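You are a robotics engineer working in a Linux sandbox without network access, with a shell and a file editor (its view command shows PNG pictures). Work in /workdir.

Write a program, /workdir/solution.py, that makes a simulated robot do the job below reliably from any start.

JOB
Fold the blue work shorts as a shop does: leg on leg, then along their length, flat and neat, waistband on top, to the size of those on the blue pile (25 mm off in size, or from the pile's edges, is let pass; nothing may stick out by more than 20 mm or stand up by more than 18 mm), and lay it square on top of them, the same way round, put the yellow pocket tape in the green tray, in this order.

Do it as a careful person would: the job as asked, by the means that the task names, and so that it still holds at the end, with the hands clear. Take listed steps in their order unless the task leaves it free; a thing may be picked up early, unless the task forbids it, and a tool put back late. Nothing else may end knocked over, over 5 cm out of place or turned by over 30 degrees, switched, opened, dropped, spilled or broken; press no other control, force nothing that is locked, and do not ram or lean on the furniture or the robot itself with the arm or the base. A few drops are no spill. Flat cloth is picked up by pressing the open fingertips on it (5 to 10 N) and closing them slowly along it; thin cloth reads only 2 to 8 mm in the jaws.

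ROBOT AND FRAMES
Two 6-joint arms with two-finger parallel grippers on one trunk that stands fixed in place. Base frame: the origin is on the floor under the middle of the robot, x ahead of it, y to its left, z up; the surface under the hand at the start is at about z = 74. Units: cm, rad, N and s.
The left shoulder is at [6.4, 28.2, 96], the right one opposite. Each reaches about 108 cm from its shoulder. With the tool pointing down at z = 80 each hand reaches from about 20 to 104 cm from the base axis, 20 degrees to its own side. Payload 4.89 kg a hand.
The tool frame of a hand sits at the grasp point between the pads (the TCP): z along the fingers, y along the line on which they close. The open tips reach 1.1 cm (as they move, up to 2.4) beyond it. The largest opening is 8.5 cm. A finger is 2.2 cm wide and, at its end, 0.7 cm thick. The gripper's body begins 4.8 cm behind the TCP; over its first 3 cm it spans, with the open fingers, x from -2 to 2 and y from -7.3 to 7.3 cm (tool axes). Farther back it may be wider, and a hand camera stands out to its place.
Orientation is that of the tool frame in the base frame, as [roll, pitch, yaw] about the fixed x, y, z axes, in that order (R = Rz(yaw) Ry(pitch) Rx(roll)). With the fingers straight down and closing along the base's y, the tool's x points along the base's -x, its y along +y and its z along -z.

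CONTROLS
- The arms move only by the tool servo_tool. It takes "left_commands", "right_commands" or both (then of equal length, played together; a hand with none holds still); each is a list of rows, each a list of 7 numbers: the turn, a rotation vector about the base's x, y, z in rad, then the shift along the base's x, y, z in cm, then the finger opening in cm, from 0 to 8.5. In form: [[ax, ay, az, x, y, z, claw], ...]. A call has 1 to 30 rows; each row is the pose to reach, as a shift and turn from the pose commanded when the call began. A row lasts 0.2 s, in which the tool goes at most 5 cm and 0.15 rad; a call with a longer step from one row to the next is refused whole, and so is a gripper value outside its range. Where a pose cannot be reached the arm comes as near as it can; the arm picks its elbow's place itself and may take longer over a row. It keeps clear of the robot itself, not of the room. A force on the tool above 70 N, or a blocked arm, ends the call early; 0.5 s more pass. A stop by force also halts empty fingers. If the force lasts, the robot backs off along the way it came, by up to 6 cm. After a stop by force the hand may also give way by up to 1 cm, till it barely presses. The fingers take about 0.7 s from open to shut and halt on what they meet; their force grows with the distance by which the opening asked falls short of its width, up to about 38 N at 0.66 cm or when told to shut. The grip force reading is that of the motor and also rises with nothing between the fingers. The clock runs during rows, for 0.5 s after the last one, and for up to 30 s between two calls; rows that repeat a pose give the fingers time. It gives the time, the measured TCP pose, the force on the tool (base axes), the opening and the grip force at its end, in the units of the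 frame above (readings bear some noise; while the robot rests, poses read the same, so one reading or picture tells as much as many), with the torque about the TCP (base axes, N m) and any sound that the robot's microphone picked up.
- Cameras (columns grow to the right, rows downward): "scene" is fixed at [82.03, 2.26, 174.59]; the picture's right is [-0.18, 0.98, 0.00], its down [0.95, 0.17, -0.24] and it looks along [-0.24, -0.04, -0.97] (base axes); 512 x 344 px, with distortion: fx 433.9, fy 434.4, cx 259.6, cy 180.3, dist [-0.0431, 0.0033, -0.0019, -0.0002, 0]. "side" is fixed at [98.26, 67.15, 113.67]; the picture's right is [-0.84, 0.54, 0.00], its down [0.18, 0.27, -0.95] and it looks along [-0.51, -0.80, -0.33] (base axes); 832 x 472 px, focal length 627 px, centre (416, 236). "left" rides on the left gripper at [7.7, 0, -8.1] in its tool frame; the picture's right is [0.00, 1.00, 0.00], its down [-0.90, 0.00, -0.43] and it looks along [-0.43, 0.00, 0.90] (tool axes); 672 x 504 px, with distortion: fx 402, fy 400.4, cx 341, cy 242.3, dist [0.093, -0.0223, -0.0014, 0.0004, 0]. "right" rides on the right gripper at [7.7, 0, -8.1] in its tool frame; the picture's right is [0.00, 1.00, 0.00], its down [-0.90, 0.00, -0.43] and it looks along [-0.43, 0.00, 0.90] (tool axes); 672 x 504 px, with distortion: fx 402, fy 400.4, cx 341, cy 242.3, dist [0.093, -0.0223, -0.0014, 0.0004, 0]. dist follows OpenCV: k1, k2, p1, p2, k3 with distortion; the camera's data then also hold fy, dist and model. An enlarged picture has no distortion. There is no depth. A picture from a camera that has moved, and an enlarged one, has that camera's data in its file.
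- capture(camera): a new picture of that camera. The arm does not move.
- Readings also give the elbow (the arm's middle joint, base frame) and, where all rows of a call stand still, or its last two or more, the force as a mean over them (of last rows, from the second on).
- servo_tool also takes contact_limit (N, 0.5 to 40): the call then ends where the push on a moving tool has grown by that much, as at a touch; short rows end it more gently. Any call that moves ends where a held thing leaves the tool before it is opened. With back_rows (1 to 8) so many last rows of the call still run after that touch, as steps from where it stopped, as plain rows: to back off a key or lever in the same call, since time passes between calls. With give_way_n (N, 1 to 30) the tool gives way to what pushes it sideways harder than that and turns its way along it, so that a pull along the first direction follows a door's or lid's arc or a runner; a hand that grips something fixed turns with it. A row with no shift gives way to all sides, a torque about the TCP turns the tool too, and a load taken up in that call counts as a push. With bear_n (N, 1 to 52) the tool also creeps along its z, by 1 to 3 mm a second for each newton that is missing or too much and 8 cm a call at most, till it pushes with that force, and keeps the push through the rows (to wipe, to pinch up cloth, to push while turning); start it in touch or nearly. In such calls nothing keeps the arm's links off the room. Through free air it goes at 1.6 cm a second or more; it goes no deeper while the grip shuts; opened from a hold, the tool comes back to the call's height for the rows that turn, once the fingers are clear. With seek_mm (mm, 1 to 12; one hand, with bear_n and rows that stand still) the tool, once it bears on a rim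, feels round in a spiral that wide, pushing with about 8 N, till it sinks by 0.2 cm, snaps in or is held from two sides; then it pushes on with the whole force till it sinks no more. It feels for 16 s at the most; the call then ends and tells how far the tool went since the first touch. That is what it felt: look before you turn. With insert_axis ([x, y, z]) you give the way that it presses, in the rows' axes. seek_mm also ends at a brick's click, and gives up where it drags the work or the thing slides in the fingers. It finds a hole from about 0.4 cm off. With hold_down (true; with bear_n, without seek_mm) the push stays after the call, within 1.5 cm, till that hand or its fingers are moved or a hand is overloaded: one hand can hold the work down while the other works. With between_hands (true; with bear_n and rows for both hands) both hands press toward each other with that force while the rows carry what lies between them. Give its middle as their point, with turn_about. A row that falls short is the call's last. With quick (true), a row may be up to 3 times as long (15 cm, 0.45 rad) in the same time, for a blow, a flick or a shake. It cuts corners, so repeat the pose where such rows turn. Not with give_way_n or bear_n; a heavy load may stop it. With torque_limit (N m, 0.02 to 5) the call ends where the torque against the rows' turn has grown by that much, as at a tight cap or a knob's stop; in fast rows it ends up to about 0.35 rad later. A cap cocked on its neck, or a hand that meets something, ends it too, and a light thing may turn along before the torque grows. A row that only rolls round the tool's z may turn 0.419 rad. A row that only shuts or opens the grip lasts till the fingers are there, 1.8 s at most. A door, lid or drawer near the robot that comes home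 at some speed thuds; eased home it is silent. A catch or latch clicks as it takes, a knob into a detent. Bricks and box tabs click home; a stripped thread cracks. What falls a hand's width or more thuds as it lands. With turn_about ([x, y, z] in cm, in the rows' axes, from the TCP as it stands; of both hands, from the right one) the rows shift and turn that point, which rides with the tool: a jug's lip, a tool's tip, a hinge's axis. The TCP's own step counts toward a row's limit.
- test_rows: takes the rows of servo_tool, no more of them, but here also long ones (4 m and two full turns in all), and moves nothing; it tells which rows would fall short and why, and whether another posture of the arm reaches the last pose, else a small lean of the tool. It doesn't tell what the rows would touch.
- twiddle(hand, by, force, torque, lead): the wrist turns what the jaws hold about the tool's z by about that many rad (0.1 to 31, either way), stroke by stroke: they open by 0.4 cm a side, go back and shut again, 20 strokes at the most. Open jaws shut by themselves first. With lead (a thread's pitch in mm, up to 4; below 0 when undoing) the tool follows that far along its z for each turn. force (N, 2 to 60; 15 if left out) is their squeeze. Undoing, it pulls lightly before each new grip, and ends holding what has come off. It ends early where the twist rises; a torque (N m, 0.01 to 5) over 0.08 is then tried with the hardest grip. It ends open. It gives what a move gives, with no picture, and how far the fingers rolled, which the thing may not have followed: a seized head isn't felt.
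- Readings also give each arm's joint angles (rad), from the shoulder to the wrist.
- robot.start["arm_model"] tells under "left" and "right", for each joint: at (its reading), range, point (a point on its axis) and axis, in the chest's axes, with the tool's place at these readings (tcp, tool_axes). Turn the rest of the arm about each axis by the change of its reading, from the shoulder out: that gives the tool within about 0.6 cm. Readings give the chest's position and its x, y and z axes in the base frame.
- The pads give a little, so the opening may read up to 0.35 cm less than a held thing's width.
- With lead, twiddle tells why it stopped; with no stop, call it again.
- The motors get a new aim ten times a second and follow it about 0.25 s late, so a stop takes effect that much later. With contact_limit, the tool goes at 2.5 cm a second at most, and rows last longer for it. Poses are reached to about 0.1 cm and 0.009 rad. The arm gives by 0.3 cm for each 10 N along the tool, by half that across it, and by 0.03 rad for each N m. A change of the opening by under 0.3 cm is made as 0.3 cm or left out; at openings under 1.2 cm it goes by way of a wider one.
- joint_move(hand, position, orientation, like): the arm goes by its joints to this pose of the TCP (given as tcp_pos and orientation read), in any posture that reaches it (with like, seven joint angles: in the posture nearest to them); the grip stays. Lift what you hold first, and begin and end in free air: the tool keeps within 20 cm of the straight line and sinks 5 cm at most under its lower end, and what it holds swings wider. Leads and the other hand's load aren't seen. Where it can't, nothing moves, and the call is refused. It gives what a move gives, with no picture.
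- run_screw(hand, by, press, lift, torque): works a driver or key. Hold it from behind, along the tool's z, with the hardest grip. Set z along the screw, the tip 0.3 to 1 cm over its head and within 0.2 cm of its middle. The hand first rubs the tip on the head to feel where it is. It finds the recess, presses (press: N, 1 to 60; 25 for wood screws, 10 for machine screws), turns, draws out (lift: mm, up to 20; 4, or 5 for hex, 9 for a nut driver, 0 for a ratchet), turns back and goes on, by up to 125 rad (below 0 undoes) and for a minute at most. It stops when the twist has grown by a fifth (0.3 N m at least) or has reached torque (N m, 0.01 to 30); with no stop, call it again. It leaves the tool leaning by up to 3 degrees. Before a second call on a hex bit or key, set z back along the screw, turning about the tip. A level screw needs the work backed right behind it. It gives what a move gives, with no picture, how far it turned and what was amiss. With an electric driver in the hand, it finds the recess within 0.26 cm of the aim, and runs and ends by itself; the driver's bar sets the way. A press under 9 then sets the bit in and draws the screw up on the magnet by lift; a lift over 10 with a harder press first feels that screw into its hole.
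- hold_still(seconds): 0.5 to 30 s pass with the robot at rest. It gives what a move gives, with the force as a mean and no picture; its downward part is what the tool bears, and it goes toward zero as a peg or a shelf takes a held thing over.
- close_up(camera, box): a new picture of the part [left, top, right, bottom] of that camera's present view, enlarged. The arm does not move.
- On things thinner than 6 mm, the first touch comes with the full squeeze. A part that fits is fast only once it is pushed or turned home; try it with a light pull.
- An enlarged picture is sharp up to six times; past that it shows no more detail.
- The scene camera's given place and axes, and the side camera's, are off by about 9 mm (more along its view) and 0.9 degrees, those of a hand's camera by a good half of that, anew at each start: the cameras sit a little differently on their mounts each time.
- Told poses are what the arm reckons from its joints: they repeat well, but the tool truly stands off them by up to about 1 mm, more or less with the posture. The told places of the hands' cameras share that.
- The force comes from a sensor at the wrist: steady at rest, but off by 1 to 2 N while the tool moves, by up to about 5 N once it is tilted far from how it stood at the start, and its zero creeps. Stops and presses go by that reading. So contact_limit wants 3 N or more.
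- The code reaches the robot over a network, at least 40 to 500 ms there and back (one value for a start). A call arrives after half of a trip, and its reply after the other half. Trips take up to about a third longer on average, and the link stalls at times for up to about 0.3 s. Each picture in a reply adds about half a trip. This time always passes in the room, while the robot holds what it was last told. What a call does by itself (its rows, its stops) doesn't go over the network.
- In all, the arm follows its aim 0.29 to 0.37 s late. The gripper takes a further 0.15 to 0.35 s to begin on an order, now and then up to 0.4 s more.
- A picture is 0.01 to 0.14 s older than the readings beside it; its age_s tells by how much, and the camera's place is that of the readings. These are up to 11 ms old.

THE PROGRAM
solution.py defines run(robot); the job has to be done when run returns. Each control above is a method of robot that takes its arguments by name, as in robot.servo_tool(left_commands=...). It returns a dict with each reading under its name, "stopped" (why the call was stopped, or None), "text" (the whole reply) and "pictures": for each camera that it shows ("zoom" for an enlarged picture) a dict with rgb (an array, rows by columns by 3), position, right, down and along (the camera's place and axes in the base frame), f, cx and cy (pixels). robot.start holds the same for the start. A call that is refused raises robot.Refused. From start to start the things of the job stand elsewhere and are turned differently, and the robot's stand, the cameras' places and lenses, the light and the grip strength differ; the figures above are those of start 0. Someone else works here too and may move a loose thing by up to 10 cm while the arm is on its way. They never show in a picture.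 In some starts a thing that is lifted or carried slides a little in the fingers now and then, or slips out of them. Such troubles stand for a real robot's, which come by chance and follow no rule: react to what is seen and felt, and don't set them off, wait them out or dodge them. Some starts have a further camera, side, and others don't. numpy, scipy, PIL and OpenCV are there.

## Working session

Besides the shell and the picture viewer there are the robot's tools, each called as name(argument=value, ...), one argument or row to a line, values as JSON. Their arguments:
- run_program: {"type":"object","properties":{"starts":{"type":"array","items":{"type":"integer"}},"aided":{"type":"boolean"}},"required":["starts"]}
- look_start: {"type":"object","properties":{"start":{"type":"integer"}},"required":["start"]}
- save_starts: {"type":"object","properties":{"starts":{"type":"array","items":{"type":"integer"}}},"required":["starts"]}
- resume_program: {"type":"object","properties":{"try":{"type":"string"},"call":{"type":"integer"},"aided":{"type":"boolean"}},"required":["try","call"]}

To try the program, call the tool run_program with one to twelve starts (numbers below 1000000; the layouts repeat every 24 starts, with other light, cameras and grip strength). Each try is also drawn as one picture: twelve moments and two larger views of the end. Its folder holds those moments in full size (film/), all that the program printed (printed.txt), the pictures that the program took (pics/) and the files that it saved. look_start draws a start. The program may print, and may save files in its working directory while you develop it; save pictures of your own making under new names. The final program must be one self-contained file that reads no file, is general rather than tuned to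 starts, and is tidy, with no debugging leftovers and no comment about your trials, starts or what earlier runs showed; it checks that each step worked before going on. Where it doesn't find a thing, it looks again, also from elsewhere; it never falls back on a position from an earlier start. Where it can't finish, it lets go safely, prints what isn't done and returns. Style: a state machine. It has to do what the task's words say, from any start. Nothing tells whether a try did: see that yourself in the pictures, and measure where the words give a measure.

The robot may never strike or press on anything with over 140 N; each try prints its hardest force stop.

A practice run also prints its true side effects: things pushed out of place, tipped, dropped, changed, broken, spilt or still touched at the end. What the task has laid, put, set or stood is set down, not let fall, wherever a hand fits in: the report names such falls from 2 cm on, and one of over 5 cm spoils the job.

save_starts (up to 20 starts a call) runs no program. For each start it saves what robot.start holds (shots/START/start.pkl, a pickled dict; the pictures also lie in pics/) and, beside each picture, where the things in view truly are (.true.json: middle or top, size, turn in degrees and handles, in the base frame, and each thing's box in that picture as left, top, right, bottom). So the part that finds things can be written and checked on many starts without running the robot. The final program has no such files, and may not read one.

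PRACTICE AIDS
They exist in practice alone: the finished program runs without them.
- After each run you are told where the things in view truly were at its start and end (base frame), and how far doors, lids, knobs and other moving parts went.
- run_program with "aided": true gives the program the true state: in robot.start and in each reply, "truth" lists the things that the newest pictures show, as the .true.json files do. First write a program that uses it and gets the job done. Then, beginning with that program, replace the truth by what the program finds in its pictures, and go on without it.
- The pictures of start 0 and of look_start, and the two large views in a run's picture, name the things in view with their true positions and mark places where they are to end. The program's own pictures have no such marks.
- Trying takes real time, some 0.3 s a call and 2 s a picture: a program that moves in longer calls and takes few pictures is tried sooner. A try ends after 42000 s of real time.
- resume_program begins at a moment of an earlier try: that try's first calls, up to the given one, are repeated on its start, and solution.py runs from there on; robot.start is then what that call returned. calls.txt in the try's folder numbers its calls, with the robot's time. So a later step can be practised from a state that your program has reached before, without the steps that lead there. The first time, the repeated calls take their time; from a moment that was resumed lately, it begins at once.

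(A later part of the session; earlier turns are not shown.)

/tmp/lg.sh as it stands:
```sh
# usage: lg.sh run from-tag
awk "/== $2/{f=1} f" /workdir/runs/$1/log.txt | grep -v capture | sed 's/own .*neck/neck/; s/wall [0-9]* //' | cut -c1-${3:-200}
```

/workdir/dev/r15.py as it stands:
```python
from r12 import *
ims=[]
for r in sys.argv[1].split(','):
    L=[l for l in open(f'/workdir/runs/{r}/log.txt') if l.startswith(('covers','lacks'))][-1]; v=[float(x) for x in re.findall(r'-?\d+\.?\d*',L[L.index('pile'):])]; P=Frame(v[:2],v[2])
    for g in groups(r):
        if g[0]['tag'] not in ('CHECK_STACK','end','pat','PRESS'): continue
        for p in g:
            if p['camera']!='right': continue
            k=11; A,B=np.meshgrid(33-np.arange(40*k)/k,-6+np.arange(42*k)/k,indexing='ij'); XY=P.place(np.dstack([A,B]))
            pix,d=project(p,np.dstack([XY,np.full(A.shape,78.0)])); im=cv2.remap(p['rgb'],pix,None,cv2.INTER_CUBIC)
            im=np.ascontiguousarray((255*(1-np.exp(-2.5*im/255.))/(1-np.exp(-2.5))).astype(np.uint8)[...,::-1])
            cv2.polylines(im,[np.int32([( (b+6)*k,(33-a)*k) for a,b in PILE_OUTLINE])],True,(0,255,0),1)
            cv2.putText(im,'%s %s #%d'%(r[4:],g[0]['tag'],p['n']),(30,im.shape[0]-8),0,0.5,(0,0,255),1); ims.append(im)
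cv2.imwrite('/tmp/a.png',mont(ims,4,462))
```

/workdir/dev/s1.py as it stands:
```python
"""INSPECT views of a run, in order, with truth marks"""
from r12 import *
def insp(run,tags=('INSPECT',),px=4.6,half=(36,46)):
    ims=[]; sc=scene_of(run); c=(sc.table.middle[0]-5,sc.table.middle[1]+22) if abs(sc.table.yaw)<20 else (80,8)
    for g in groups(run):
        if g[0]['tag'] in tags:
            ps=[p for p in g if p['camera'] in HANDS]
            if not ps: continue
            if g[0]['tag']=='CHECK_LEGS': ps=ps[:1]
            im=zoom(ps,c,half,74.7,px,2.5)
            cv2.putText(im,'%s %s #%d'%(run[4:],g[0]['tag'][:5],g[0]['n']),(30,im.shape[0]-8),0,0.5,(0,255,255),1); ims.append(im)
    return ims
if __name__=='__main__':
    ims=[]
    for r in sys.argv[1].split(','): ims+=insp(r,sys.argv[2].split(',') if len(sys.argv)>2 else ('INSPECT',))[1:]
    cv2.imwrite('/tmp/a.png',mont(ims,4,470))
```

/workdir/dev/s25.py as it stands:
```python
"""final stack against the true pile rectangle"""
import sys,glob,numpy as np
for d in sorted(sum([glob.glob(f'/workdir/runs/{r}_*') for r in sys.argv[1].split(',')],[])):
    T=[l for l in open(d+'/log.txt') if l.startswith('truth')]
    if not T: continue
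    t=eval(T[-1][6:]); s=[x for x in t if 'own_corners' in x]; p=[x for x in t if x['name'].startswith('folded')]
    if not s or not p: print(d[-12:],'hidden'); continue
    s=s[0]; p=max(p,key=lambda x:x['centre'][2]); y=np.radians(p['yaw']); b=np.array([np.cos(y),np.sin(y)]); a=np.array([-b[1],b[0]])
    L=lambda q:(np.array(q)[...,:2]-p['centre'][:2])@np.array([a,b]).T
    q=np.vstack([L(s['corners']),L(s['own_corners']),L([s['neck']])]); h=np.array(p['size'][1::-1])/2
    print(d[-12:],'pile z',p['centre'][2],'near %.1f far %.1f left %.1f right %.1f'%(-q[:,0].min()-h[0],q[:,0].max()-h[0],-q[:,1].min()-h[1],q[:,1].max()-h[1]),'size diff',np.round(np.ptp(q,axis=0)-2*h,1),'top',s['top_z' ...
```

run_program(
  starts=[146,158,140,129,121,124],
  aided=true,
)

```text
start 146: the program ran to its end; ended at 283 s after 142 calls; force stops 0; side effects: work shorts on the floor; picture: runs/021_start146/film.png
truly, at the start (base frame, cm): blue work shorts middle [91.5, 17.5, 76.6], its own corners (two of the hem, then the upper outer ends) [[93.6, 25.3, 74.1], [95.9, 7.8, 74.1], [90.9, 18.5, 76.1], [93.8, 19.7, 76.8]], the middle of its top edge [94.9, 24.9, 76.4], 21% lying open; yellow pocket tape middle [86.3, 52.1, 75.4], turned -92.0 degrees; green tray top [70.5, -26.0, 74.4], turned -90.0 degrees; green tray middle [70.5, -26.0, 75.2], turned -90.0 degrees
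truly, at the end (base frame, cm): blue work shorts middle [56.7, -19.0, 1.7], its own corners (two of the hem, then the upper outer ends) [[63.4, -18.1, 0.1], [40.0, -17.5, 0.2], [60.4, 4.8, 1.0], [67.6, -18.1, 0.9]], the middle of its top edge [61.0, -6.5, 2.5], 31% lying open; yellow pocket tape middle [68.4, -45.0, 75.4], turned -93.0 degrees; green tray top [70.5, -26.0, 74.4], turned -90.0 degrees
SURVEY: not all the things are in view
SURVEY: not all the things are in view
SURVEY: not all the things are in view
time cap
Not done: fold the shorts and lay them on the pile
Not done: put the tape in the tray
SURVEY CALIBRATE PARK_TAPE PARK_TAPE PARK_TAPE INSPECT LIFT_HEAP TAKE_TAIL SPREAD INSPECT REGRIP SPREAD INSPECT REGRIP SPREAD INSPECT REGRIP LIFT_HEAP TAKE_TAIL SPREAD INSPECT REGRIP SPREAD INSPECT SURVEY SURVEY SURVEY SURVEY t 283

start 158: the program ran to its end; ended at 345 s after 136 calls; force stops 0; side effects: none; picture: runs/021_start158/film.png
truly, at the start (base frame, cm): blue work shorts middle [90.3, 14.1, 76.6], its own corners (two of the hem, then the upper outer ends) [[89.7, 22.1, 74.1], [97.6, 6.3, 74.1], [89.4, 14.9, 76.1], [91.7, 17.0, 76.8]], the middle of its top edge [91.1, 22.2, 76.4], 21% lying open; yellow pocket tape middle [62.9, 45.3, 75.4], turned 145.0 degrees; green tray top [65.5, -26.0, 74.4], turned -90.0 degrees; green tray middle [65.5, -26.0, 75.2], turned -90.0 degrees
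truly, at the end (base frame, cm): blue work shorts middle [92.9, -22.0, 78.2], its own corners (two of the hem, then the upper outer ends) [[100.0, -37.9, 77.9], [101.4, -37.0, 77.4], [106.3, -26.6, 79.3], [107.7, -25.6, 78.2]], the middle of its top edge [106.2, -8.1, 78.5], 30% lying open; yellow pocket tape middle [65.5, -26.6, 75.8], turned 146.0 degrees; green tray top [65.5, -26.0, 74.4], turned -90.0 degrees; green tray middle [65.5, -26.0, 75.2], turned -90.0 degrees; folded blue work shorts middle [94.9, -23.6, 76.4], turned -87.0 degrees; folded blue work shorts middle [94.2, -23.7, 74.8], turned -90.0 degrees
SPREAD: the cloth slipped out
doubled FOLD C [-0.6, 0.6, 75.7] W [-2.4, 18.0, 77.1] [-0.7, 17.6, 75.2] H [-46.4, 28.2, 74.8] [-47.0, 26.2, 76.9] top 78.5 box [[-47
skew 1.1
FLING 1 STACK C [32.4, 0.1, 76.5] W [32.0, 17.6, 77.4] [32.6, 16.7, 75.0] H [25.3, 28.7, 76.0] [25.5, 26.9, 74.2] top 82.5 box [[8.7, 
STACK 1 SMOOTH C [25.8, 0.2, 78.7] W [24.8, 18.1, 80.0] [26.5, 17.4, 78.4] H [18.3, 29.5, 78.1] [19.8, 28.8, 77.4] top 80.7 box [[1.0, 
SMOOTH 1 CHECK_STACK C [25.8, 0.1, 78.5] W [25.1, 18.6, 79.3] [26.5, 17.6, 78.2] H [18.3, 29.6, 77.9] [19.8, 28.8, 77.4] top 80.1 box [[1.0, 
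SURVEY CALIBRATE PARK_TAPE PARK_TAPE PARK_TAPE INSPECT LIFT_HEAP TAKE_TAIL SPREAD INSPECT REGRIP SPREAD INSPECT REGRIP SPREAD TAKE_TAIL SPREAD INSPECT REGRIP SPREAD INSPECT LEG_ON_LEG LAY_DOUBLED CHECK_LEGS FOLD FLING STACK SMOOTH CHECK_STACK STOW_TAPE CHECK_TAPE t 344

start 140: the program ran to its end; ended at 236 s after 103 calls; force stops 0; side effects: none; picture: runs/021_start140/film.png
truly, at the start (base frame, cm): blue work shorts middle [86.5, 16.5, 76.6], its own corners (two of the hem, then the upper outer ends) [[88.7, 24.2, 74.1], [90.8, 6.7, 74.1], [85.9, 17.5, 76.1], [88.9, 18.7, 76.8]], the middle of its top edge [90.0, 23.9, 76.4], 21% lying open; yellow pocket tape middle [75.9, 34.9, 75.4], turned 129.0 degrees; green tray top [65.5, -26.0, 74.4], turned -90.0 degrees; green tray middle [65.5, -26.0, 75.2], turned -90.0 degrees; folded blue work shorts middle [89.8, -24.1, 76.4], turned -74.0 degrees; folded blue work shorts middle [88.9, -23.3, 74.8], turned -76.0 degrees
truly, at the end (base frame, cm): blue work shorts middle [87.8, -23.1, 78.2], its own corners (two of the hem, then the upper outer ends) [[100.2, -37.4, 78.7], [99.6, -35.9, 78.5], [102.5, -24.4, 79.6], [103.1, -23.8, 77.7]], the middle of its top edge [98.7, -7.0, 77.6], 31% lying open; yellow pocket tape middle [65.3, -26.5, 75.8], turned 125.0 degrees; green tray top [65.5, -26.0, 74.4], turned -90.0 degrees; green tray middle [65.5, -26.0, 75.2], turned -90.0 degrees; folded blue work shorts middle [89.8, -24.1, 76.4], turned -74.0 degrees; folded blue work shorts middle [88.9, -23.3, 74.8], turned -76.0 degrees
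doubled FOLD C [0.2, 0.8, 74.4] W [-0.7, 18.1, 76.7] [-0.2, 18.1, 74.5] H [-46.7, 29.6, 74.2] [-47.7, 28.3, 75.8] top 77.8 box [[-45.
skew 0.6
FLING 1 STACK C [32.9, 1.0, 74.7] W [32.7, 17.9, 77.8] [32.5, 18.0, 74.5] H [26.9, 30.4, 75.1] [25.9, 28.1, 74.9] top 82.8 box [[8.7, 
STACK 1 SMOOTH C [27.1, 1.6, 77.8] W [25.5, 18.6, 80.2] [26.6, 18.8, 77.8] H [20.1, 31.0, 78.7] [19.9, 29.3, 78.5] top 80.9 box [[1.6, 
SMOOTH 1 CHECK_STACK C [27.1, 1.5, 77.6] W [25.9, 19.2, 79.6] [26.6, 18.8, 77.7] H [20.0, 31.1, 78.7] [19.9, 29.5, 78.5] top 79.9 box [[1.5, 
SURVEY CALIBRATE PARK_TAPE PARK_TAPE PARK_TAPE INSPECT LIFT_HEAP TAKE_TAIL SPREAD INSPECT REGRIP SPREAD INSPECT LEG_ON_LEG LAY_DOUBLED CHECK_LEGS FOLD FLING STACK SMOOTH CHECK_STACK STOW_TAPE CHECK_TAPE t 236

start 129: the program ran to its end; ended at 238 s after 115 calls; force stops 0; side effects: none; picture: runs/021_start129/film.png
truly, at the start (base frame, cm): blue work shorts middle [77.6, -0.5, 76.6], its own corners (two of the hem, then the upper outer ends) [[79.9, 7.2, 74.1], [81.6, -10.4, 74.1], [77.0, 0.5, 76.1], [80.0, 1.6, 76.8]], the middle of its top edge [81.3, 6.8, 76.4], 21% lying open; yellow pocket tape middle [63.4, 34.0, 75.4], turned -91.0 degrees; green tray top [65.5, -36.0, 74.4], turned -90.0 degrees; green tray middle [65.5, -36.0, 75.2], turned -90.0 degrees
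truly, at the end (base frame, cm): blue work shorts middle [85.3, -29.1, 78.2], its own corners (two of the hem, then the upper outer ends) [[93.2, -45.4, 78.1], [95.0, -42.2, 78.4], [99.8, -31.6, 79.5], [101.5, -31.4, 77.8]], the middle of its top edge [97.8, -14.6, 77.4], 32% lying open; yellow pocket tape middle [65.6, -35.9, 75.8], turned -92.0 degrees; green tray top [65.5, -36.0, 74.4], turned -90.0 degrees; green tray middle [65.5, -36.0, 75.2], turned -90.0 degrees; folded blue work shorts middle [87.7, -30.8, 76.4], turned -79.0 degrees; folded blue work shorts middle [87.1, -30.3, 74.8], turned -82.0 degrees
SPREAD: the cloth slipped out
doubled FOLD C [-0.2, 0.6, 74.3] W [-0.9, 17.6, 76.8] [0.5, 17.9, 74.5] H [-43.3, 26.9, 74.1] [-48.2, 26.4, 75.3] top 77.8 box [[-45.
skew 0.9
FLING 1 STACK C [32.6, 0.8, 74.4] W [32.5, 17.4, 77.2] [33.4, 17.8, 74.5] H [23.7, 29.8, 76.6] [24.8, 26.7, 75.1] top 82.8 box [[8.0, 
STACK 1 SMOOTH C [26.7, 1.4, 77.4] W [25.3, 17.9, 80.0] [27.3, 18.5, 77.9] H [16.7, 30.8, 78.8] [19.1, 27.8, 78.5] top 80.8 box [[0.5, 
SMOOTH 1 CHECK_STACK C [26.7, 1.5, 77.4] W [25.6, 18.5, 79.5] [27.3, 18.6, 77.8] H [16.6, 30.9, 78.1] [19.0, 28.1, 78.4] top 80.0 box [[0.3, 
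CHECK_STACK: the shorts stick out over the pile
Not done: fold the shorts and lay them on the pile
SURVEY CALIBRATE PARK_TAPE PARK_TAPE PARK_TAPE INSPECT LIFT_HEAP TAKE_TAIL SPREAD INSPECT REGRIP SPREAD TAKE_TAIL SPREAD INSPECT LEG_ON_LEG LAY_DOUBLED CHECK_LEGS FOLD FLING STACK SMOOTH CHECK_STACK STOW_TAPE CHECK_TAPE t 238

start 121: the program ran to its end; ended at 318 s after 150 calls; force stops 0; side effects: none; picture: runs/021_start121/film.png
truly, at the start (base frame, cm): blue work shorts middle [76.9, -0.3, 76.6], its own corners (two of the hem, then the upper outer ends) [[79.4, 7.3, 74.1], [80.6, -10.3, 74.1], [76.3, 0.7, 76.1], [79.3, 1.8, 76.8]], the middle of its top edge [80.8, 6.9, 76.4], 21% lying open; yellow pocket tape middle [72.4, 29.3, 75.4], turned -16.0 degrees; green tray top [60.5, -41.0, 74.4], turned -90.0 degrees; green tray middle [60.5, -41.0, 75.2], turned -90.0 degrees; folded blue work shorts middle [87.7, -41.3, 76.4], turned -101.0 degrees; folded blue work shorts middle [87.4, -40.4, 74.8], turned -104.0 degrees
truly, at the end (base frame, cm): blue work shorts middle [86.3, -39.5, 78.2], its own corners (two of the hem, then the upper outer ends) [[90.8, -56.2, 79.2], [89.2, -55.5, 77.5], [99.9, -46.7, 79.4], [100.9, -46.8, 77.7]], the middle of its top edge [103.8, -28.7, 77.9], 31% lying open; yellow pocket tape middle [60.5, -40.8, 75.8], turned -9.0 degrees; green tray top [60.5, -41.0, 74.4], turned -90.0 degrees; green tray middle [60.5, -41.0, 75.2], turned -90.0 degrees; folded blue work shorts middle [87.7, -41.3, 76.4], turned -101.0 degrees; folded blue work shorts middle [87.4, -40.4, 74.8], turned -104.0 degrees
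doubled INSPECT C [-0.3, -0.7, 74.6] W [-1.7, 17.6, 76.8] [0.6, 16.7, 74.6] H [-44.5, 31.6, 74.2] [-48.3, 28.3, 75.7] top 78.0 box [[-46
doubled FOLD C [-0.2, -0.7, 74.5] W [-0.1, 16.9, 77.6] [-0.0, 17.1, 74.7] H [-43.3, 31.3, 74.1] [-46.2, 29.7, 76.3] top 78.4 box [[-4
skew 0.0
FLING 1 STACK C [29.5, -1.6, 76.1] W [31.2, 15.9, 77.7] [29.2, 16.3, 74.8] H [21.0, 28.9, 78.0] [18.1, 28.6, 77.4] top 82.7 box [[6.8,
STACK 1 SMOOTH C [26.9, -0.3, 77.9] W [26.4, 17.4, 80.9] [27.5, 17.5, 78.0] H [19.6, 29.2, 79.5] [18.0, 28.7, 77.5] top 81.7 box [[-0.1
SMOOTH 1 CHECK_STACK C [26.8, -0.4, 77.9] W [26.7, 18.0, 79.4] [27.7, 17.9, 77.7] H [19.7, 29.2, 79.2] [18.0, 28.8, 77.5] top 80.1 box [[-0.2
SURVEY CALIBRATE PARK_TAPE PARK_TAPE PARK_TAPE INSPECT LIFT_HEAP TAKE_TAIL SPREAD INSPECT REGRIP SPREAD INSPECT LEG_ON_LEG LAY_DOUBLED CHECK_LEGS INSPECT LIFT_HEAP TAKE_TAIL SPREAD INSPECT REGRIP SPREAD INSPECT LEG_ON_LEG LAY_DOUBLED CHECK_LEGS FOLD FLING STACK SMOOTH CHECK_STACK STOW_TAPE CHECK_TAPE t 318

start 124: the program ran to its end; ended at 251 s after 120 calls; force stops 0; side effects: none; picture: runs/021_start124/film.png
truly, at the start (base frame, cm): blue work shorts middle [77.9, 15.9, 76.6], its own corners (two of the hem, then the upper outer ends) [[79.2, 23.9, 74.1], [83.2, 6.8, 74.1], [77.2, 16.9, 76.1], [80.0, 18.4, 76.8]], the middle of its top edge [80.6, 23.7, 76.4], 21% lying open; yellow pocket tape middle [68.1, 47.7, 75.4], turned 123.0 degrees; green tray top [60.5, -26.0, 74.4], turned -90.0 degrees; green tray middle [60.5, -26.0, 75.2], turned -90.0 degrees
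truly, at the end (base frame, cm): blue work shorts middle [88.7, -19.7, 78.1], its own corners (two of the hem, then the upper outer ends) [[92.8, -36.5, 80.1], [95.4, -36.5, 78.6], [102.1, -26.5, 79.3], [102.7, -24.8, 77.6]], the middle of its top edge [104.3, -7.6, 78.3], 30% lying open; yellow pocket tape middle [60.2, -26.6, 75.8], turned 119.0 degrees; green tray top [60.5, -26.0, 74.4], turned -90.0 degrees; green tray middle [60.5, -26.0, 75.2], turned -90.0 degrees; folded blue work shorts middle [90.4, -21.4, 76.4], turned -95.0 degrees; folded blue work shorts middle [89.6, -20.8, 74.8], turned -98.0 degrees
PARK_TAPE: the tape is not in the fingers
doubled FOLD C [-0.1, 0.8, 75.7] W [-1.1, 19.4, 76.7] [-0.3, 17.3, 74.3] H [-43.1, 27.8, 74.3] [-47.6, 30.1, 76.1] top 77.7 box [[-46
skew 0.4
FLING 1 STACK C [32.4, -0.1, 76.1] W [32.5, 18.1, 76.6] [32.5, 16.6, 74.4] H [25.4, 29.2, 77.0] [24.7, 27.6, 74.2] top 82.7 box [[7.7,
STACK 1 SMOOTH C [26.1, 0.4, 78.5] W [25.3, 18.9, 80.3] [26.7, 17.6, 78.0] H [17.7, 29.4, 80.8] [19.9, 29.6, 78.8] top 82.0 box [[-0.6,
SMOOTH 1 CHECK_STACK C [26.2, 0.3, 78.3] W [25.7, 19.3, 79.3] [26.1, 17.6, 77.6] H [17.3, 30.1, 80.1] [19.9, 29.9, 78.6] top 80.9 box [[-0.6,
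SURVEY CALIBRATE PARK_TAPE PARK_TAPE PARK_TAPE PARK_TAPE INSPECT LIFT_HEAP TAKE_TAIL SPREAD INSPECT REGRIP SPREAD INSPECT REGRIP SPREAD INSPECT LEG_ON_LEG LAY_DOUBLED CHECK_LEGS FOLD FLING STACK SMOOTH CHECK_STACK STOW_TAPE CHECK_TAPE t 251
```

```bash
cd /workdir/dev; python3 s25.py 021; python3 s26.py 021; python3 r15.py 021_start158,021_start140,021_start129,021_start121,021_start124; cp /tmp/a.png /tmp/b.png; python3 s1.py 021_start146,021_start158,021_start124 INSPECT,CHECK_LEGS; sh /tmp/lg.sh 021_start146 SPREAD 250 | head -130
```

```text
021_start121 pile z 76.4 near 0.1 far 0.1 left -0.4 right -0.5 size diff [ 0.2 -1. ] top 80.1 centre [-1.7 -1.5]
021_start124 pile z 76.4 near 0.3 far -1.3 left -0.6 right -1.0 size diff [-0.9 -1.6] top 80.9 centre [-1.8 -1.5]
021_start129 pile z 76.4 near 0.6 far -0.5 left 0.0 right 0.5 size diff [0.1 0.5] top 80.0 centre [-2.  -2.1]
021_start140 pile z 76.4 near 0.3 far -0.5 left -0.4 right -0.2 size diff [-0.2 -0.6] top 79.9 centre [-1.6 -1.5]
021_start158 pile z 76.4 near 0.7 far -1.2 left -0.8 right -1.0 size diff [-0.5 -1.8] top 80.1 centre [-1.9 -1.7]
021_start121 near/left [0.9 0.6] far/right [0.8 0.5] outline 1.9 ridge 0.027 None
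021_start124 near/left [0.4 0. ] far/right [-0.2 -0.2] outline 1.3 ridge 0.028 None
021_start129 near/left [2.8 0.3] far/right [0.  0.2] outline 2.7 ridge 0.027 the shorts stick out over the pile
021_start140 near/left [1.1 0.7] far/right [0.6 0.8] outline 2.6 ridge 0.022 None
021_start158 near/left [1.1 0. ] far/right [-0.3 -0.4] outline 1.0 ridge 0.027 None
== SPREAD
  #41 rows 13 t 82.4  L [101.9  36.4 124.5] F[-0.7 -2.3 -0.9] o0.49 R [ 95.2  -0.1 124.1] F[-1.9 -1.1  1.5] o0.32
       neck [97.8, 12.1, 90.9] top 126.3 open 0.13
  #42 rows 12 t 84.3 stopped in row 3 (left hand): the force on the tool changed by as much as was asked; the commanded pose now li L [102.2  38.  124.4] F[-1.2 -4.4 -0.8] o0.52 R [ 94.9  -1.5 124. ] F[-1.1  1.   1.7] o0.32
       neck [102.1, 15.0, 93.1] top 126.1 open 0.15
  #43 rows 19 t 89.1  L [65.  37.2 77.8] F[ 0.8 -2.8  0.9] o0.49 R [65.  -1.3 77.9] F[2.2 1.4 3.2] o0.32
       neck [97.8, 17.7, 74.2] top 78.6 open 0.62
  #44 rows 7 t 91.3  L [65.1 37.2 84.1] F[ 0.  -0.4 -0.8] o4.00 R [65.1 -1.3 84.2] F[ 0.1 -0.5 -0.4] o4.03
       neck [97.8, 17.7, 74.1] top 78.5 open 0.63
== INSPECT
  #45 rows 6 t 93.5  L [ 74.6  32.2 123.1] F[-0.5 -0.5  0.3] o8.51 R [ 69.2  -4.5 121.1] F[-0.5 -1.   0.2] o8.51
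       neck [97.8, 17.7, 74.1] top 78.5 open 0.63
area 1540.1875 seam (array([97.5, 11.9]), -14.460499328238164, array([68.8, 19.3]), 29.60000000000001, [[-7.5, -1.9, 2.8], [-4.6, 0.0, 2.7]], 'band', 5.625000000000002) lay (array([65., 18.]), 0.0, [array([65. , 37.2]), array([65.1, -1.3])], 3.781092
== REGRIP
  #48 rows 10 t 98.7  L [78.5 44.2 76.6] F[ 0.2 -0.3  2. ] o4.55 R [69.  -7.6 76.8] F[-0.1 -0.8  4.6] o4.48
       neck [97.8, 17.7, 74.1] top 77.7 open 0.63
  #49 rows 13 t 102.7  L [78.8 44.2 77. ] F[ 0.6 -0.4  8.9] o0.65 R [69.2 -7.6 77. ] F[ 1.5 -0.4  7. ] o0.65
       neck [97.8, 17.6, 74.1] top 77.6 open 0.62
  #50 rows 2 t 104.7  L [78.2 43.3 80.2] F[-0.5 -0.6 -0.5] o0.59 R [69.1 -6.7 80.4] F[ 0.2 -0.4 -0.7] o0.59
       neck [97.8, 17.6, 74.1] top 80.2 open 0.61
== SPREAD
  #51 rows 14 t 109.5  L [ 87.9  49.2 128.1] F[ 0.2 -0.9 -1.2] o0.52 R [ 95.8  -1.1 127. ] F[-2.3 -2.6  1.1] o0.56
       neck [100.9, 19.0, 93.9] top 127.5 open 0.24
  #52 rows 5 t 112.1 stopped in row 5 (right hand): the force on the tool changed by as much as was asked; the commanded pose now l L [ 87.4  52.6 128.1] F[ 0.6 -4.1 -1. ] o0.52 R [ 96.4  -4.3 126.9] F[-2.5  0.   1.5] o0.56
       neck [96.9, 17.9, 95.3] top 127.5 open 0.16
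  #53 rows 19 t 116.9  L [52.1 45.6 77.7] F[ 0.4 -0.7 -0.3] o0.52 R [61.8 -9.6 77.9] F[1.2 0.7 2.8] o0.56
       neck [89.8, 17.5, 74.3] top 77.5 open 0.64
  #54 rows 7 t 119.2  L [52.3 45.6 84.2] F[ 0.1  0.2 -0.1] o4.00 R [62.  -9.7 84.2] F[ 0.2 -0.7 -0.4] o4.03
       neck [88.3, 19.4, 74.3] top 77.3 open 0.52
== INSPECT
  #55 rows 9 t 121.8  L [ 69.7  35.2 123.5] F[-0.3  0.2 -0.3] o8.51 R [ 64.5  -1.1 122.1] F[ 0.  -0.9  0. ] o8.51
       neck [88.2, 19.4, 74.3] top 77.3 open 0.53
area 1138.125 seam (array([87.9, 19.4]), 6.417172683704607, array([62.6, 16.5]), 25.499999999999996, [[0.2, -0.5, 0.0], [0.3, 0.0, 1.1]], 'band', 5.749999999999991) lay (array([57., 18.]), 10.0, [array([58. , 46.7]), array([67.8, -8.6])], 2.272448778
== REGRIP
  #58 rows 8 t 126.0  L [83.  35.3 76.7] F[-0.2 -0.1  1.5] o4.55 R [65.5 -7.7 76.9] F[ 0.4 -0.1  6.6] o4.61
       neck [88.2, 19.4, 74.3] top 76.6 open 0.54
  #59 rows 13 t 130.1  L [83.2 35.3 76.8] F[-0.7 -1.2  7.5] o0.65 R [65.6 -7.7 77.1] F[ 1.  -1.1  7.9] o0.68
       neck [87.4, 20.4, 74.3] top 76.9 open 0.52
  #60 rows 2 t 131.4  L [82.5 34.4 80.2] F[-0.8 -0.2 -1.1] o0.59 R [65.7 -6.8 80.4] F[ 0.2  0.  -0.3] o0.68
       neck [87.4, 20.4, 74.4] top 79.9 open 0.5
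== SPREAD
  #61 rows 14 t 136.1  L [102.3  44.1 127.3] F[-0.6 -1.7 -1.1] o0.40 R [ 94.5   0.1 126.9] F[-2.5 -1.6  1.6] o0.43
       neck [108.2, 31.9, 118.3] top 127.7 open 0.18
  #62 rows 8 t 138.3 stopped in row 4 (left hand): the force on the tool changed by as much as was asked; the commanded pose now li L [102.8  46.5 127.4] F[-0.9 -3.4 -1. ] o0.40 R [ 94.1  -2.2 126.8] F[-1.7  0.1  1.4] o0.43
       neck [106.1, 32.7, 120.5] top 127.7 open 0.15
  #63 rows 19 t 143.1  L [65.  45.9 77.7] F[ 1.  -1.3  1.4] o0.40 R [65.1 -1.9 78.1] F[2.4 1.1 6. ] o0.43
       neck [73.4, 33.0, 74.8] top 77.8 open 0.61
  #64 rows 7 t 145.4  L [65.1 45.9 84.1] F[0.1 0.  0. ] o4.00 R [65.1 -2.  84.2] F[ 0.  -0.7 -0.6] o4.03
       neck [73.5, 33.0, 74.8] top 78.0 open 0.62
== INSPECT
  #65 rows 8 t 147.9  L [ 74.6  35.6 122.9] F[ 0.   0.6 -0.4] o8.51 R [ 69.6  -1.2 121. ] F[-0.3 -0.8 -0.5] o8.51
       neck [73.5, 33.0, 74.8] top 78.0 open 0.62
area 1499.1875 seam (array([100.9,  40.5]), -13.050233625173677, array([89.4, 43.1]), 11.799999999999994, [[-10.9, -14.8, -17.0], [7.4, 2.5, 9.0]], 'band', 4.0) lay (array([65., 22.]), 0.0, [array([65. , 45.9]), array([65.1, -1.9])], -0.7818704843521
== REGRIP
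== LIFT_HEAP
  #68 rows 9 t 152.6  L [104.9  36.   76.9] F[-0.3 -0.7  0.5] o4.48
       neck [73.5, 33.0, 74.8] top 78.0 open 0.62
  #69 rows 13 t 156.0  L [105.3  36.   76.8] F[ 1.  -2.1  8.1] o0.23
       neck [73.5, 33.0, 74.9] top 78.2 open 0.61
  #70 rows 3 t 157.4  L [104.9  36.1  80.3] F[ 0.  -0.2  0. ] o0.23
       neck [73.5, 33.0, 74.9] top 80.9 open 0.61
== TAKE_TAIL
  #71 rows 30 t 164.9  L [ 79.9  19.7 133.3] F[ 1.  -0.1 -1.7] o0.23 R [ 44. -46. 116.] F[-0.4 -0.7 -0.1] o8.51
       neck [74.1, 24.4, 79.0] top 133.9 open 0.17
  #72 rows 15 t 168.9  L [ 81.   54.1 108. ] F[-0.3 -0.4 -0.8] o0.23 R [ 71.    2.3 110.8] F[-0.1 -0.5 -0.6] o8.51
       neck [71.1, 26.1, 74.1] top 108.5 open 0.36
  #74 rows 7 t 171.6  R [71.5  5.6 76.9] F[-0.3 -1.   5. ] o4.48
       neck [71.1, 26.1, 74.1] top 108.6 open 0.36
  #75 rows 13 t 175.0  R [71.6  5.7 77. ] F[-1.5  1.7  6.7] o0.20
       neck [71.3, 25.3, 74.1] top 108.6 open 0.36
  #76 rows 2 t 176.2  R [71.4  5.5 80.3] F[-0.2  0.5 -0.5] o0.20
       neck [71.4, 25.2, 74.1] top 108.6 open 0.35
== SPREAD
  #77 rows 14 t 181.4  L [ 98.7  48.8 127.7] F[ 0.3 -1.3 -0.6] o0.23 R [ 98.2  -5.3 126.8] F[-2.7 -2.   1.4] o0.20
       neck [101.6, 4.1, 106.0] top 128.5 open 0.22
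  #78 rows 3 t 183.3  L [ 98.7  51.6 127.7] F[ 0.4 -1.9 -0.5] o0.23 R [ 98.2  -8.  126.9] F[-2.  -1.2  1.4] o0.20
       neck [101.5, 3.7, 107.1] top 128.5 open 0.2
  #79 rows 19 t 189.0  L [65.1 50.9 77.6] F[ 1.1 -0.5  0.2] o0.23 R [65.  -7.1 77.7] F[0.6 0.1 1. ] o0.20
       neck [83.9, 3.9, 74.2] top 78.1 open 0.56
  #80 rows 7 t 191.3  L [65.2 50.9 84. ] F[ 0.2 -0.5 -0.7] o4.03 R [65.1 -7.  84.1] F[-0.1  0.2 -0.4] o4.00
       neck [83.9, 3.9, 74.2] top 77.5 open 0.56
== INSPECT
  #81 rows 6 t 193.5  L [ 74.6  35.5 122.9] F[-0.2 -0.2  0. ] o8.51 R [ 69.6  -1.2 121. ] F[-0.4 -0.7 -0.1] o8.48
       neck [83.9, 3.9, 74.2] top 77.5 open 0.56
area 1353.375 seam (array([92. , 23.4]), 11.929971726048763, array([69.8, 18.7]), 22.699999999999996, [[-10.9, 0.9, 7.9], [7.8, 4.1, 1.5]], 'band', 4.0) lay (array([65., 22.]), 0.0, [array([65.1, 51. ]), array([65. , -7.1])], 4.9627275466918945)
== REGRIP
  #84 rows 11 t 198.2  L [64.9 48.4 76.7] F[0.2 0.2 1.3] o4.48 R [70.5 -6.8 76.7] F[-1.2 -0.8  4.6] o4.48
       neck [83.9, 3.9, 74.2] top 77.5 open 0.56
  #85 rows 13 t 201.7  L [65.  48.4 76.8] F[ 0.9 -1.7  6.6] o0.79 R [70.7 -6.7 77. ] F[ 1.5 -0.6  8.2] o0.65
       neck [83.1, 3.6, 74.2] top 77.7 open 0.54
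  #86 rows 2 t 203.5  L [65.  47.5 80.3] F[-0.2 -0.3 -0.7] o0.43 R [70.1 -5.8 80.3] F[ 0.2 -0.2  0. ] o0.49
       neck [83.0, 3.6, 74.2] top 79.7 open 0.53
== SPREAD
  #87 rows 14 t 207.8  L [ 87.7  50.5 128.1] F[ 0.4 -1.1 -1.2] o0.43 R [ 96.   -2.5 127.1] F[-2.9 -2.2  1.4] o0.43
       neck [97.8, 6.7, 106.7] top 127.5 open 0.23
  #88 rows 4 t 209.8  L [ 87.2  53.4 128.1] F[ 1.  -3.8 -0.8] o0.43 R [ 96.6  -5.3 127. ] F[-3.   0.3  1. ] o0.43
       neck [97.8, 7.4, 108.6] top 127.5 open 0.21
  #89 rows 19 t 214.6  L [52.  46.6 77.7] F[ 0.5 -0.5 -0.1] o0.40 R [ 62.  -10.5  77.7] F[0.3 0.9 2.3] o0.40
       neck [75.5, 3.2, 74.1] top 77.0 open 0.52
  #90 rows 7 t 216.9  L [52.  46.5 84.2] F[ 0.4  0.  -0.7] o4.00 R [ 62.1 -10.6  84.1] F[-0.1 -0.4  0. ] o4.00
       neck [61.1, -6.5, 2.3] top 5.9 open 0.31
== INSPECT
  #91 rows 9 t 219.6  L [ 69.8  35.2 123.4] F[ 0.1 -0.5 -0.3] o8.51 R [ 64.6  -1.  122. ] F[-0.5 -0.5  0.1] o8.51
       neck [61.0, -6.5, 2.5] top 5.8 open 0.31
  #94 rows 2 t 222.6  L [ 74.2  32.4 126.6] F[-0.2 -0.4 -0.3] o8.51 R [ 72.2  -5.3 125.1] F[-0.3 -1.   0.2] o8.51
       neck [61.0, -6.5, 2.5] top 5.8 open 0.31
  #97 rows 2 t 225.6  L [ 67.8  31.9 130.5] F[ 0.8 -0.4  0. ] o8.51 R [ 65.8  -7.6 128.5] F[-0.5 -1.3  0. ] o8.51
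       neck [61.0, -6.5, 2.5] top 5.8 open 0.31
== SURVEY
  #100 rows 4 t 228.9  L [ 46.1  27.1 128. ] F[-0.9 -0.3 -0.1] o8.51 R [ 46.2 -27.1 127.9] F[-0.7  0.2 -0.1] o8.51
       neck [61.0, -6.5, 2.5] top 5.8 open 0.31
  #103 rows 3 t 231.1  L [ 58.1  27.  134. ] F[ 0.5 -0.4  0. ] o8.51 R [ 58.1 -27.  134. ] F[-0.8 -1.   0.7] o8.51
       neck [61.0, -6.5, 2.5] top 5.8 open 0.31
  #106 rows 4 t 235.0  L [ 50.1  48.  130. ] F[ 0.3 -0.2 -0.1] o8.51 R [ 50.1 -48.  130. ] F[0.2 0.2 0.3] o8.51
       neck [61.0, -6.5, 2.5] top 5.8 open 0.31
  #109 rows 5 t 240.6  L [ 72.2  20.1 129.9] F[ 0.3 -0.3 -0.1] o8.51 R [ 72.1 -20.  130.1] F[-0.7 -0.8  1. ] o8.51
       neck [61.0, -6.5, 2.5] top 5.8 open 0.31
TROUBLE Trouble('not all the things are in view')
== trouble
== SURVEY
  #114 rows 4 t 247.0  L [ 46.1  27.  128.1] F[ 0.1 -0.4 -0.6] o8.51 R [ 46.1 -27.  128. ] F[-0.1  0.2 -0.4] o8.51
       neck [61.0, -6.5, 2.5] top 5.8 open 0.31
  #117 rows 3 t 249.1  L [ 58.   26.9 134. ] F[ 0.2 -0.4 -0.4] o8.51 R [ 58.1 -27.  134. ] F[-0.6 -0.9  0.3] o8.51
       neck [61.0, -6.5, 2.5] top 5.8 open 0.31
  #120 rows 4 t 253.2  L [ 50.2  48.  130. ] F[ 0.1 -0.7  0.1] o8.51 R [ 50.1 -48.  130. ] F[-0.5 -0.2  0.2] o8.51
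       neck [61.0, -6.5, 2.5] top 5.8 open 0.31
  #123 rows 5 t 258.3  L [ 72.1  20.  130. ] F[-0.3 -0.2  0. ] o8.51 R [ 72.  -19.9 130.1] F[-0.8 -1.2  0.9] o8.51
       neck [61.0, -6.5, 2.5] top 5.8 open 0.31
TROUBLE Trouble('not all the things are in view')
== trouble
```

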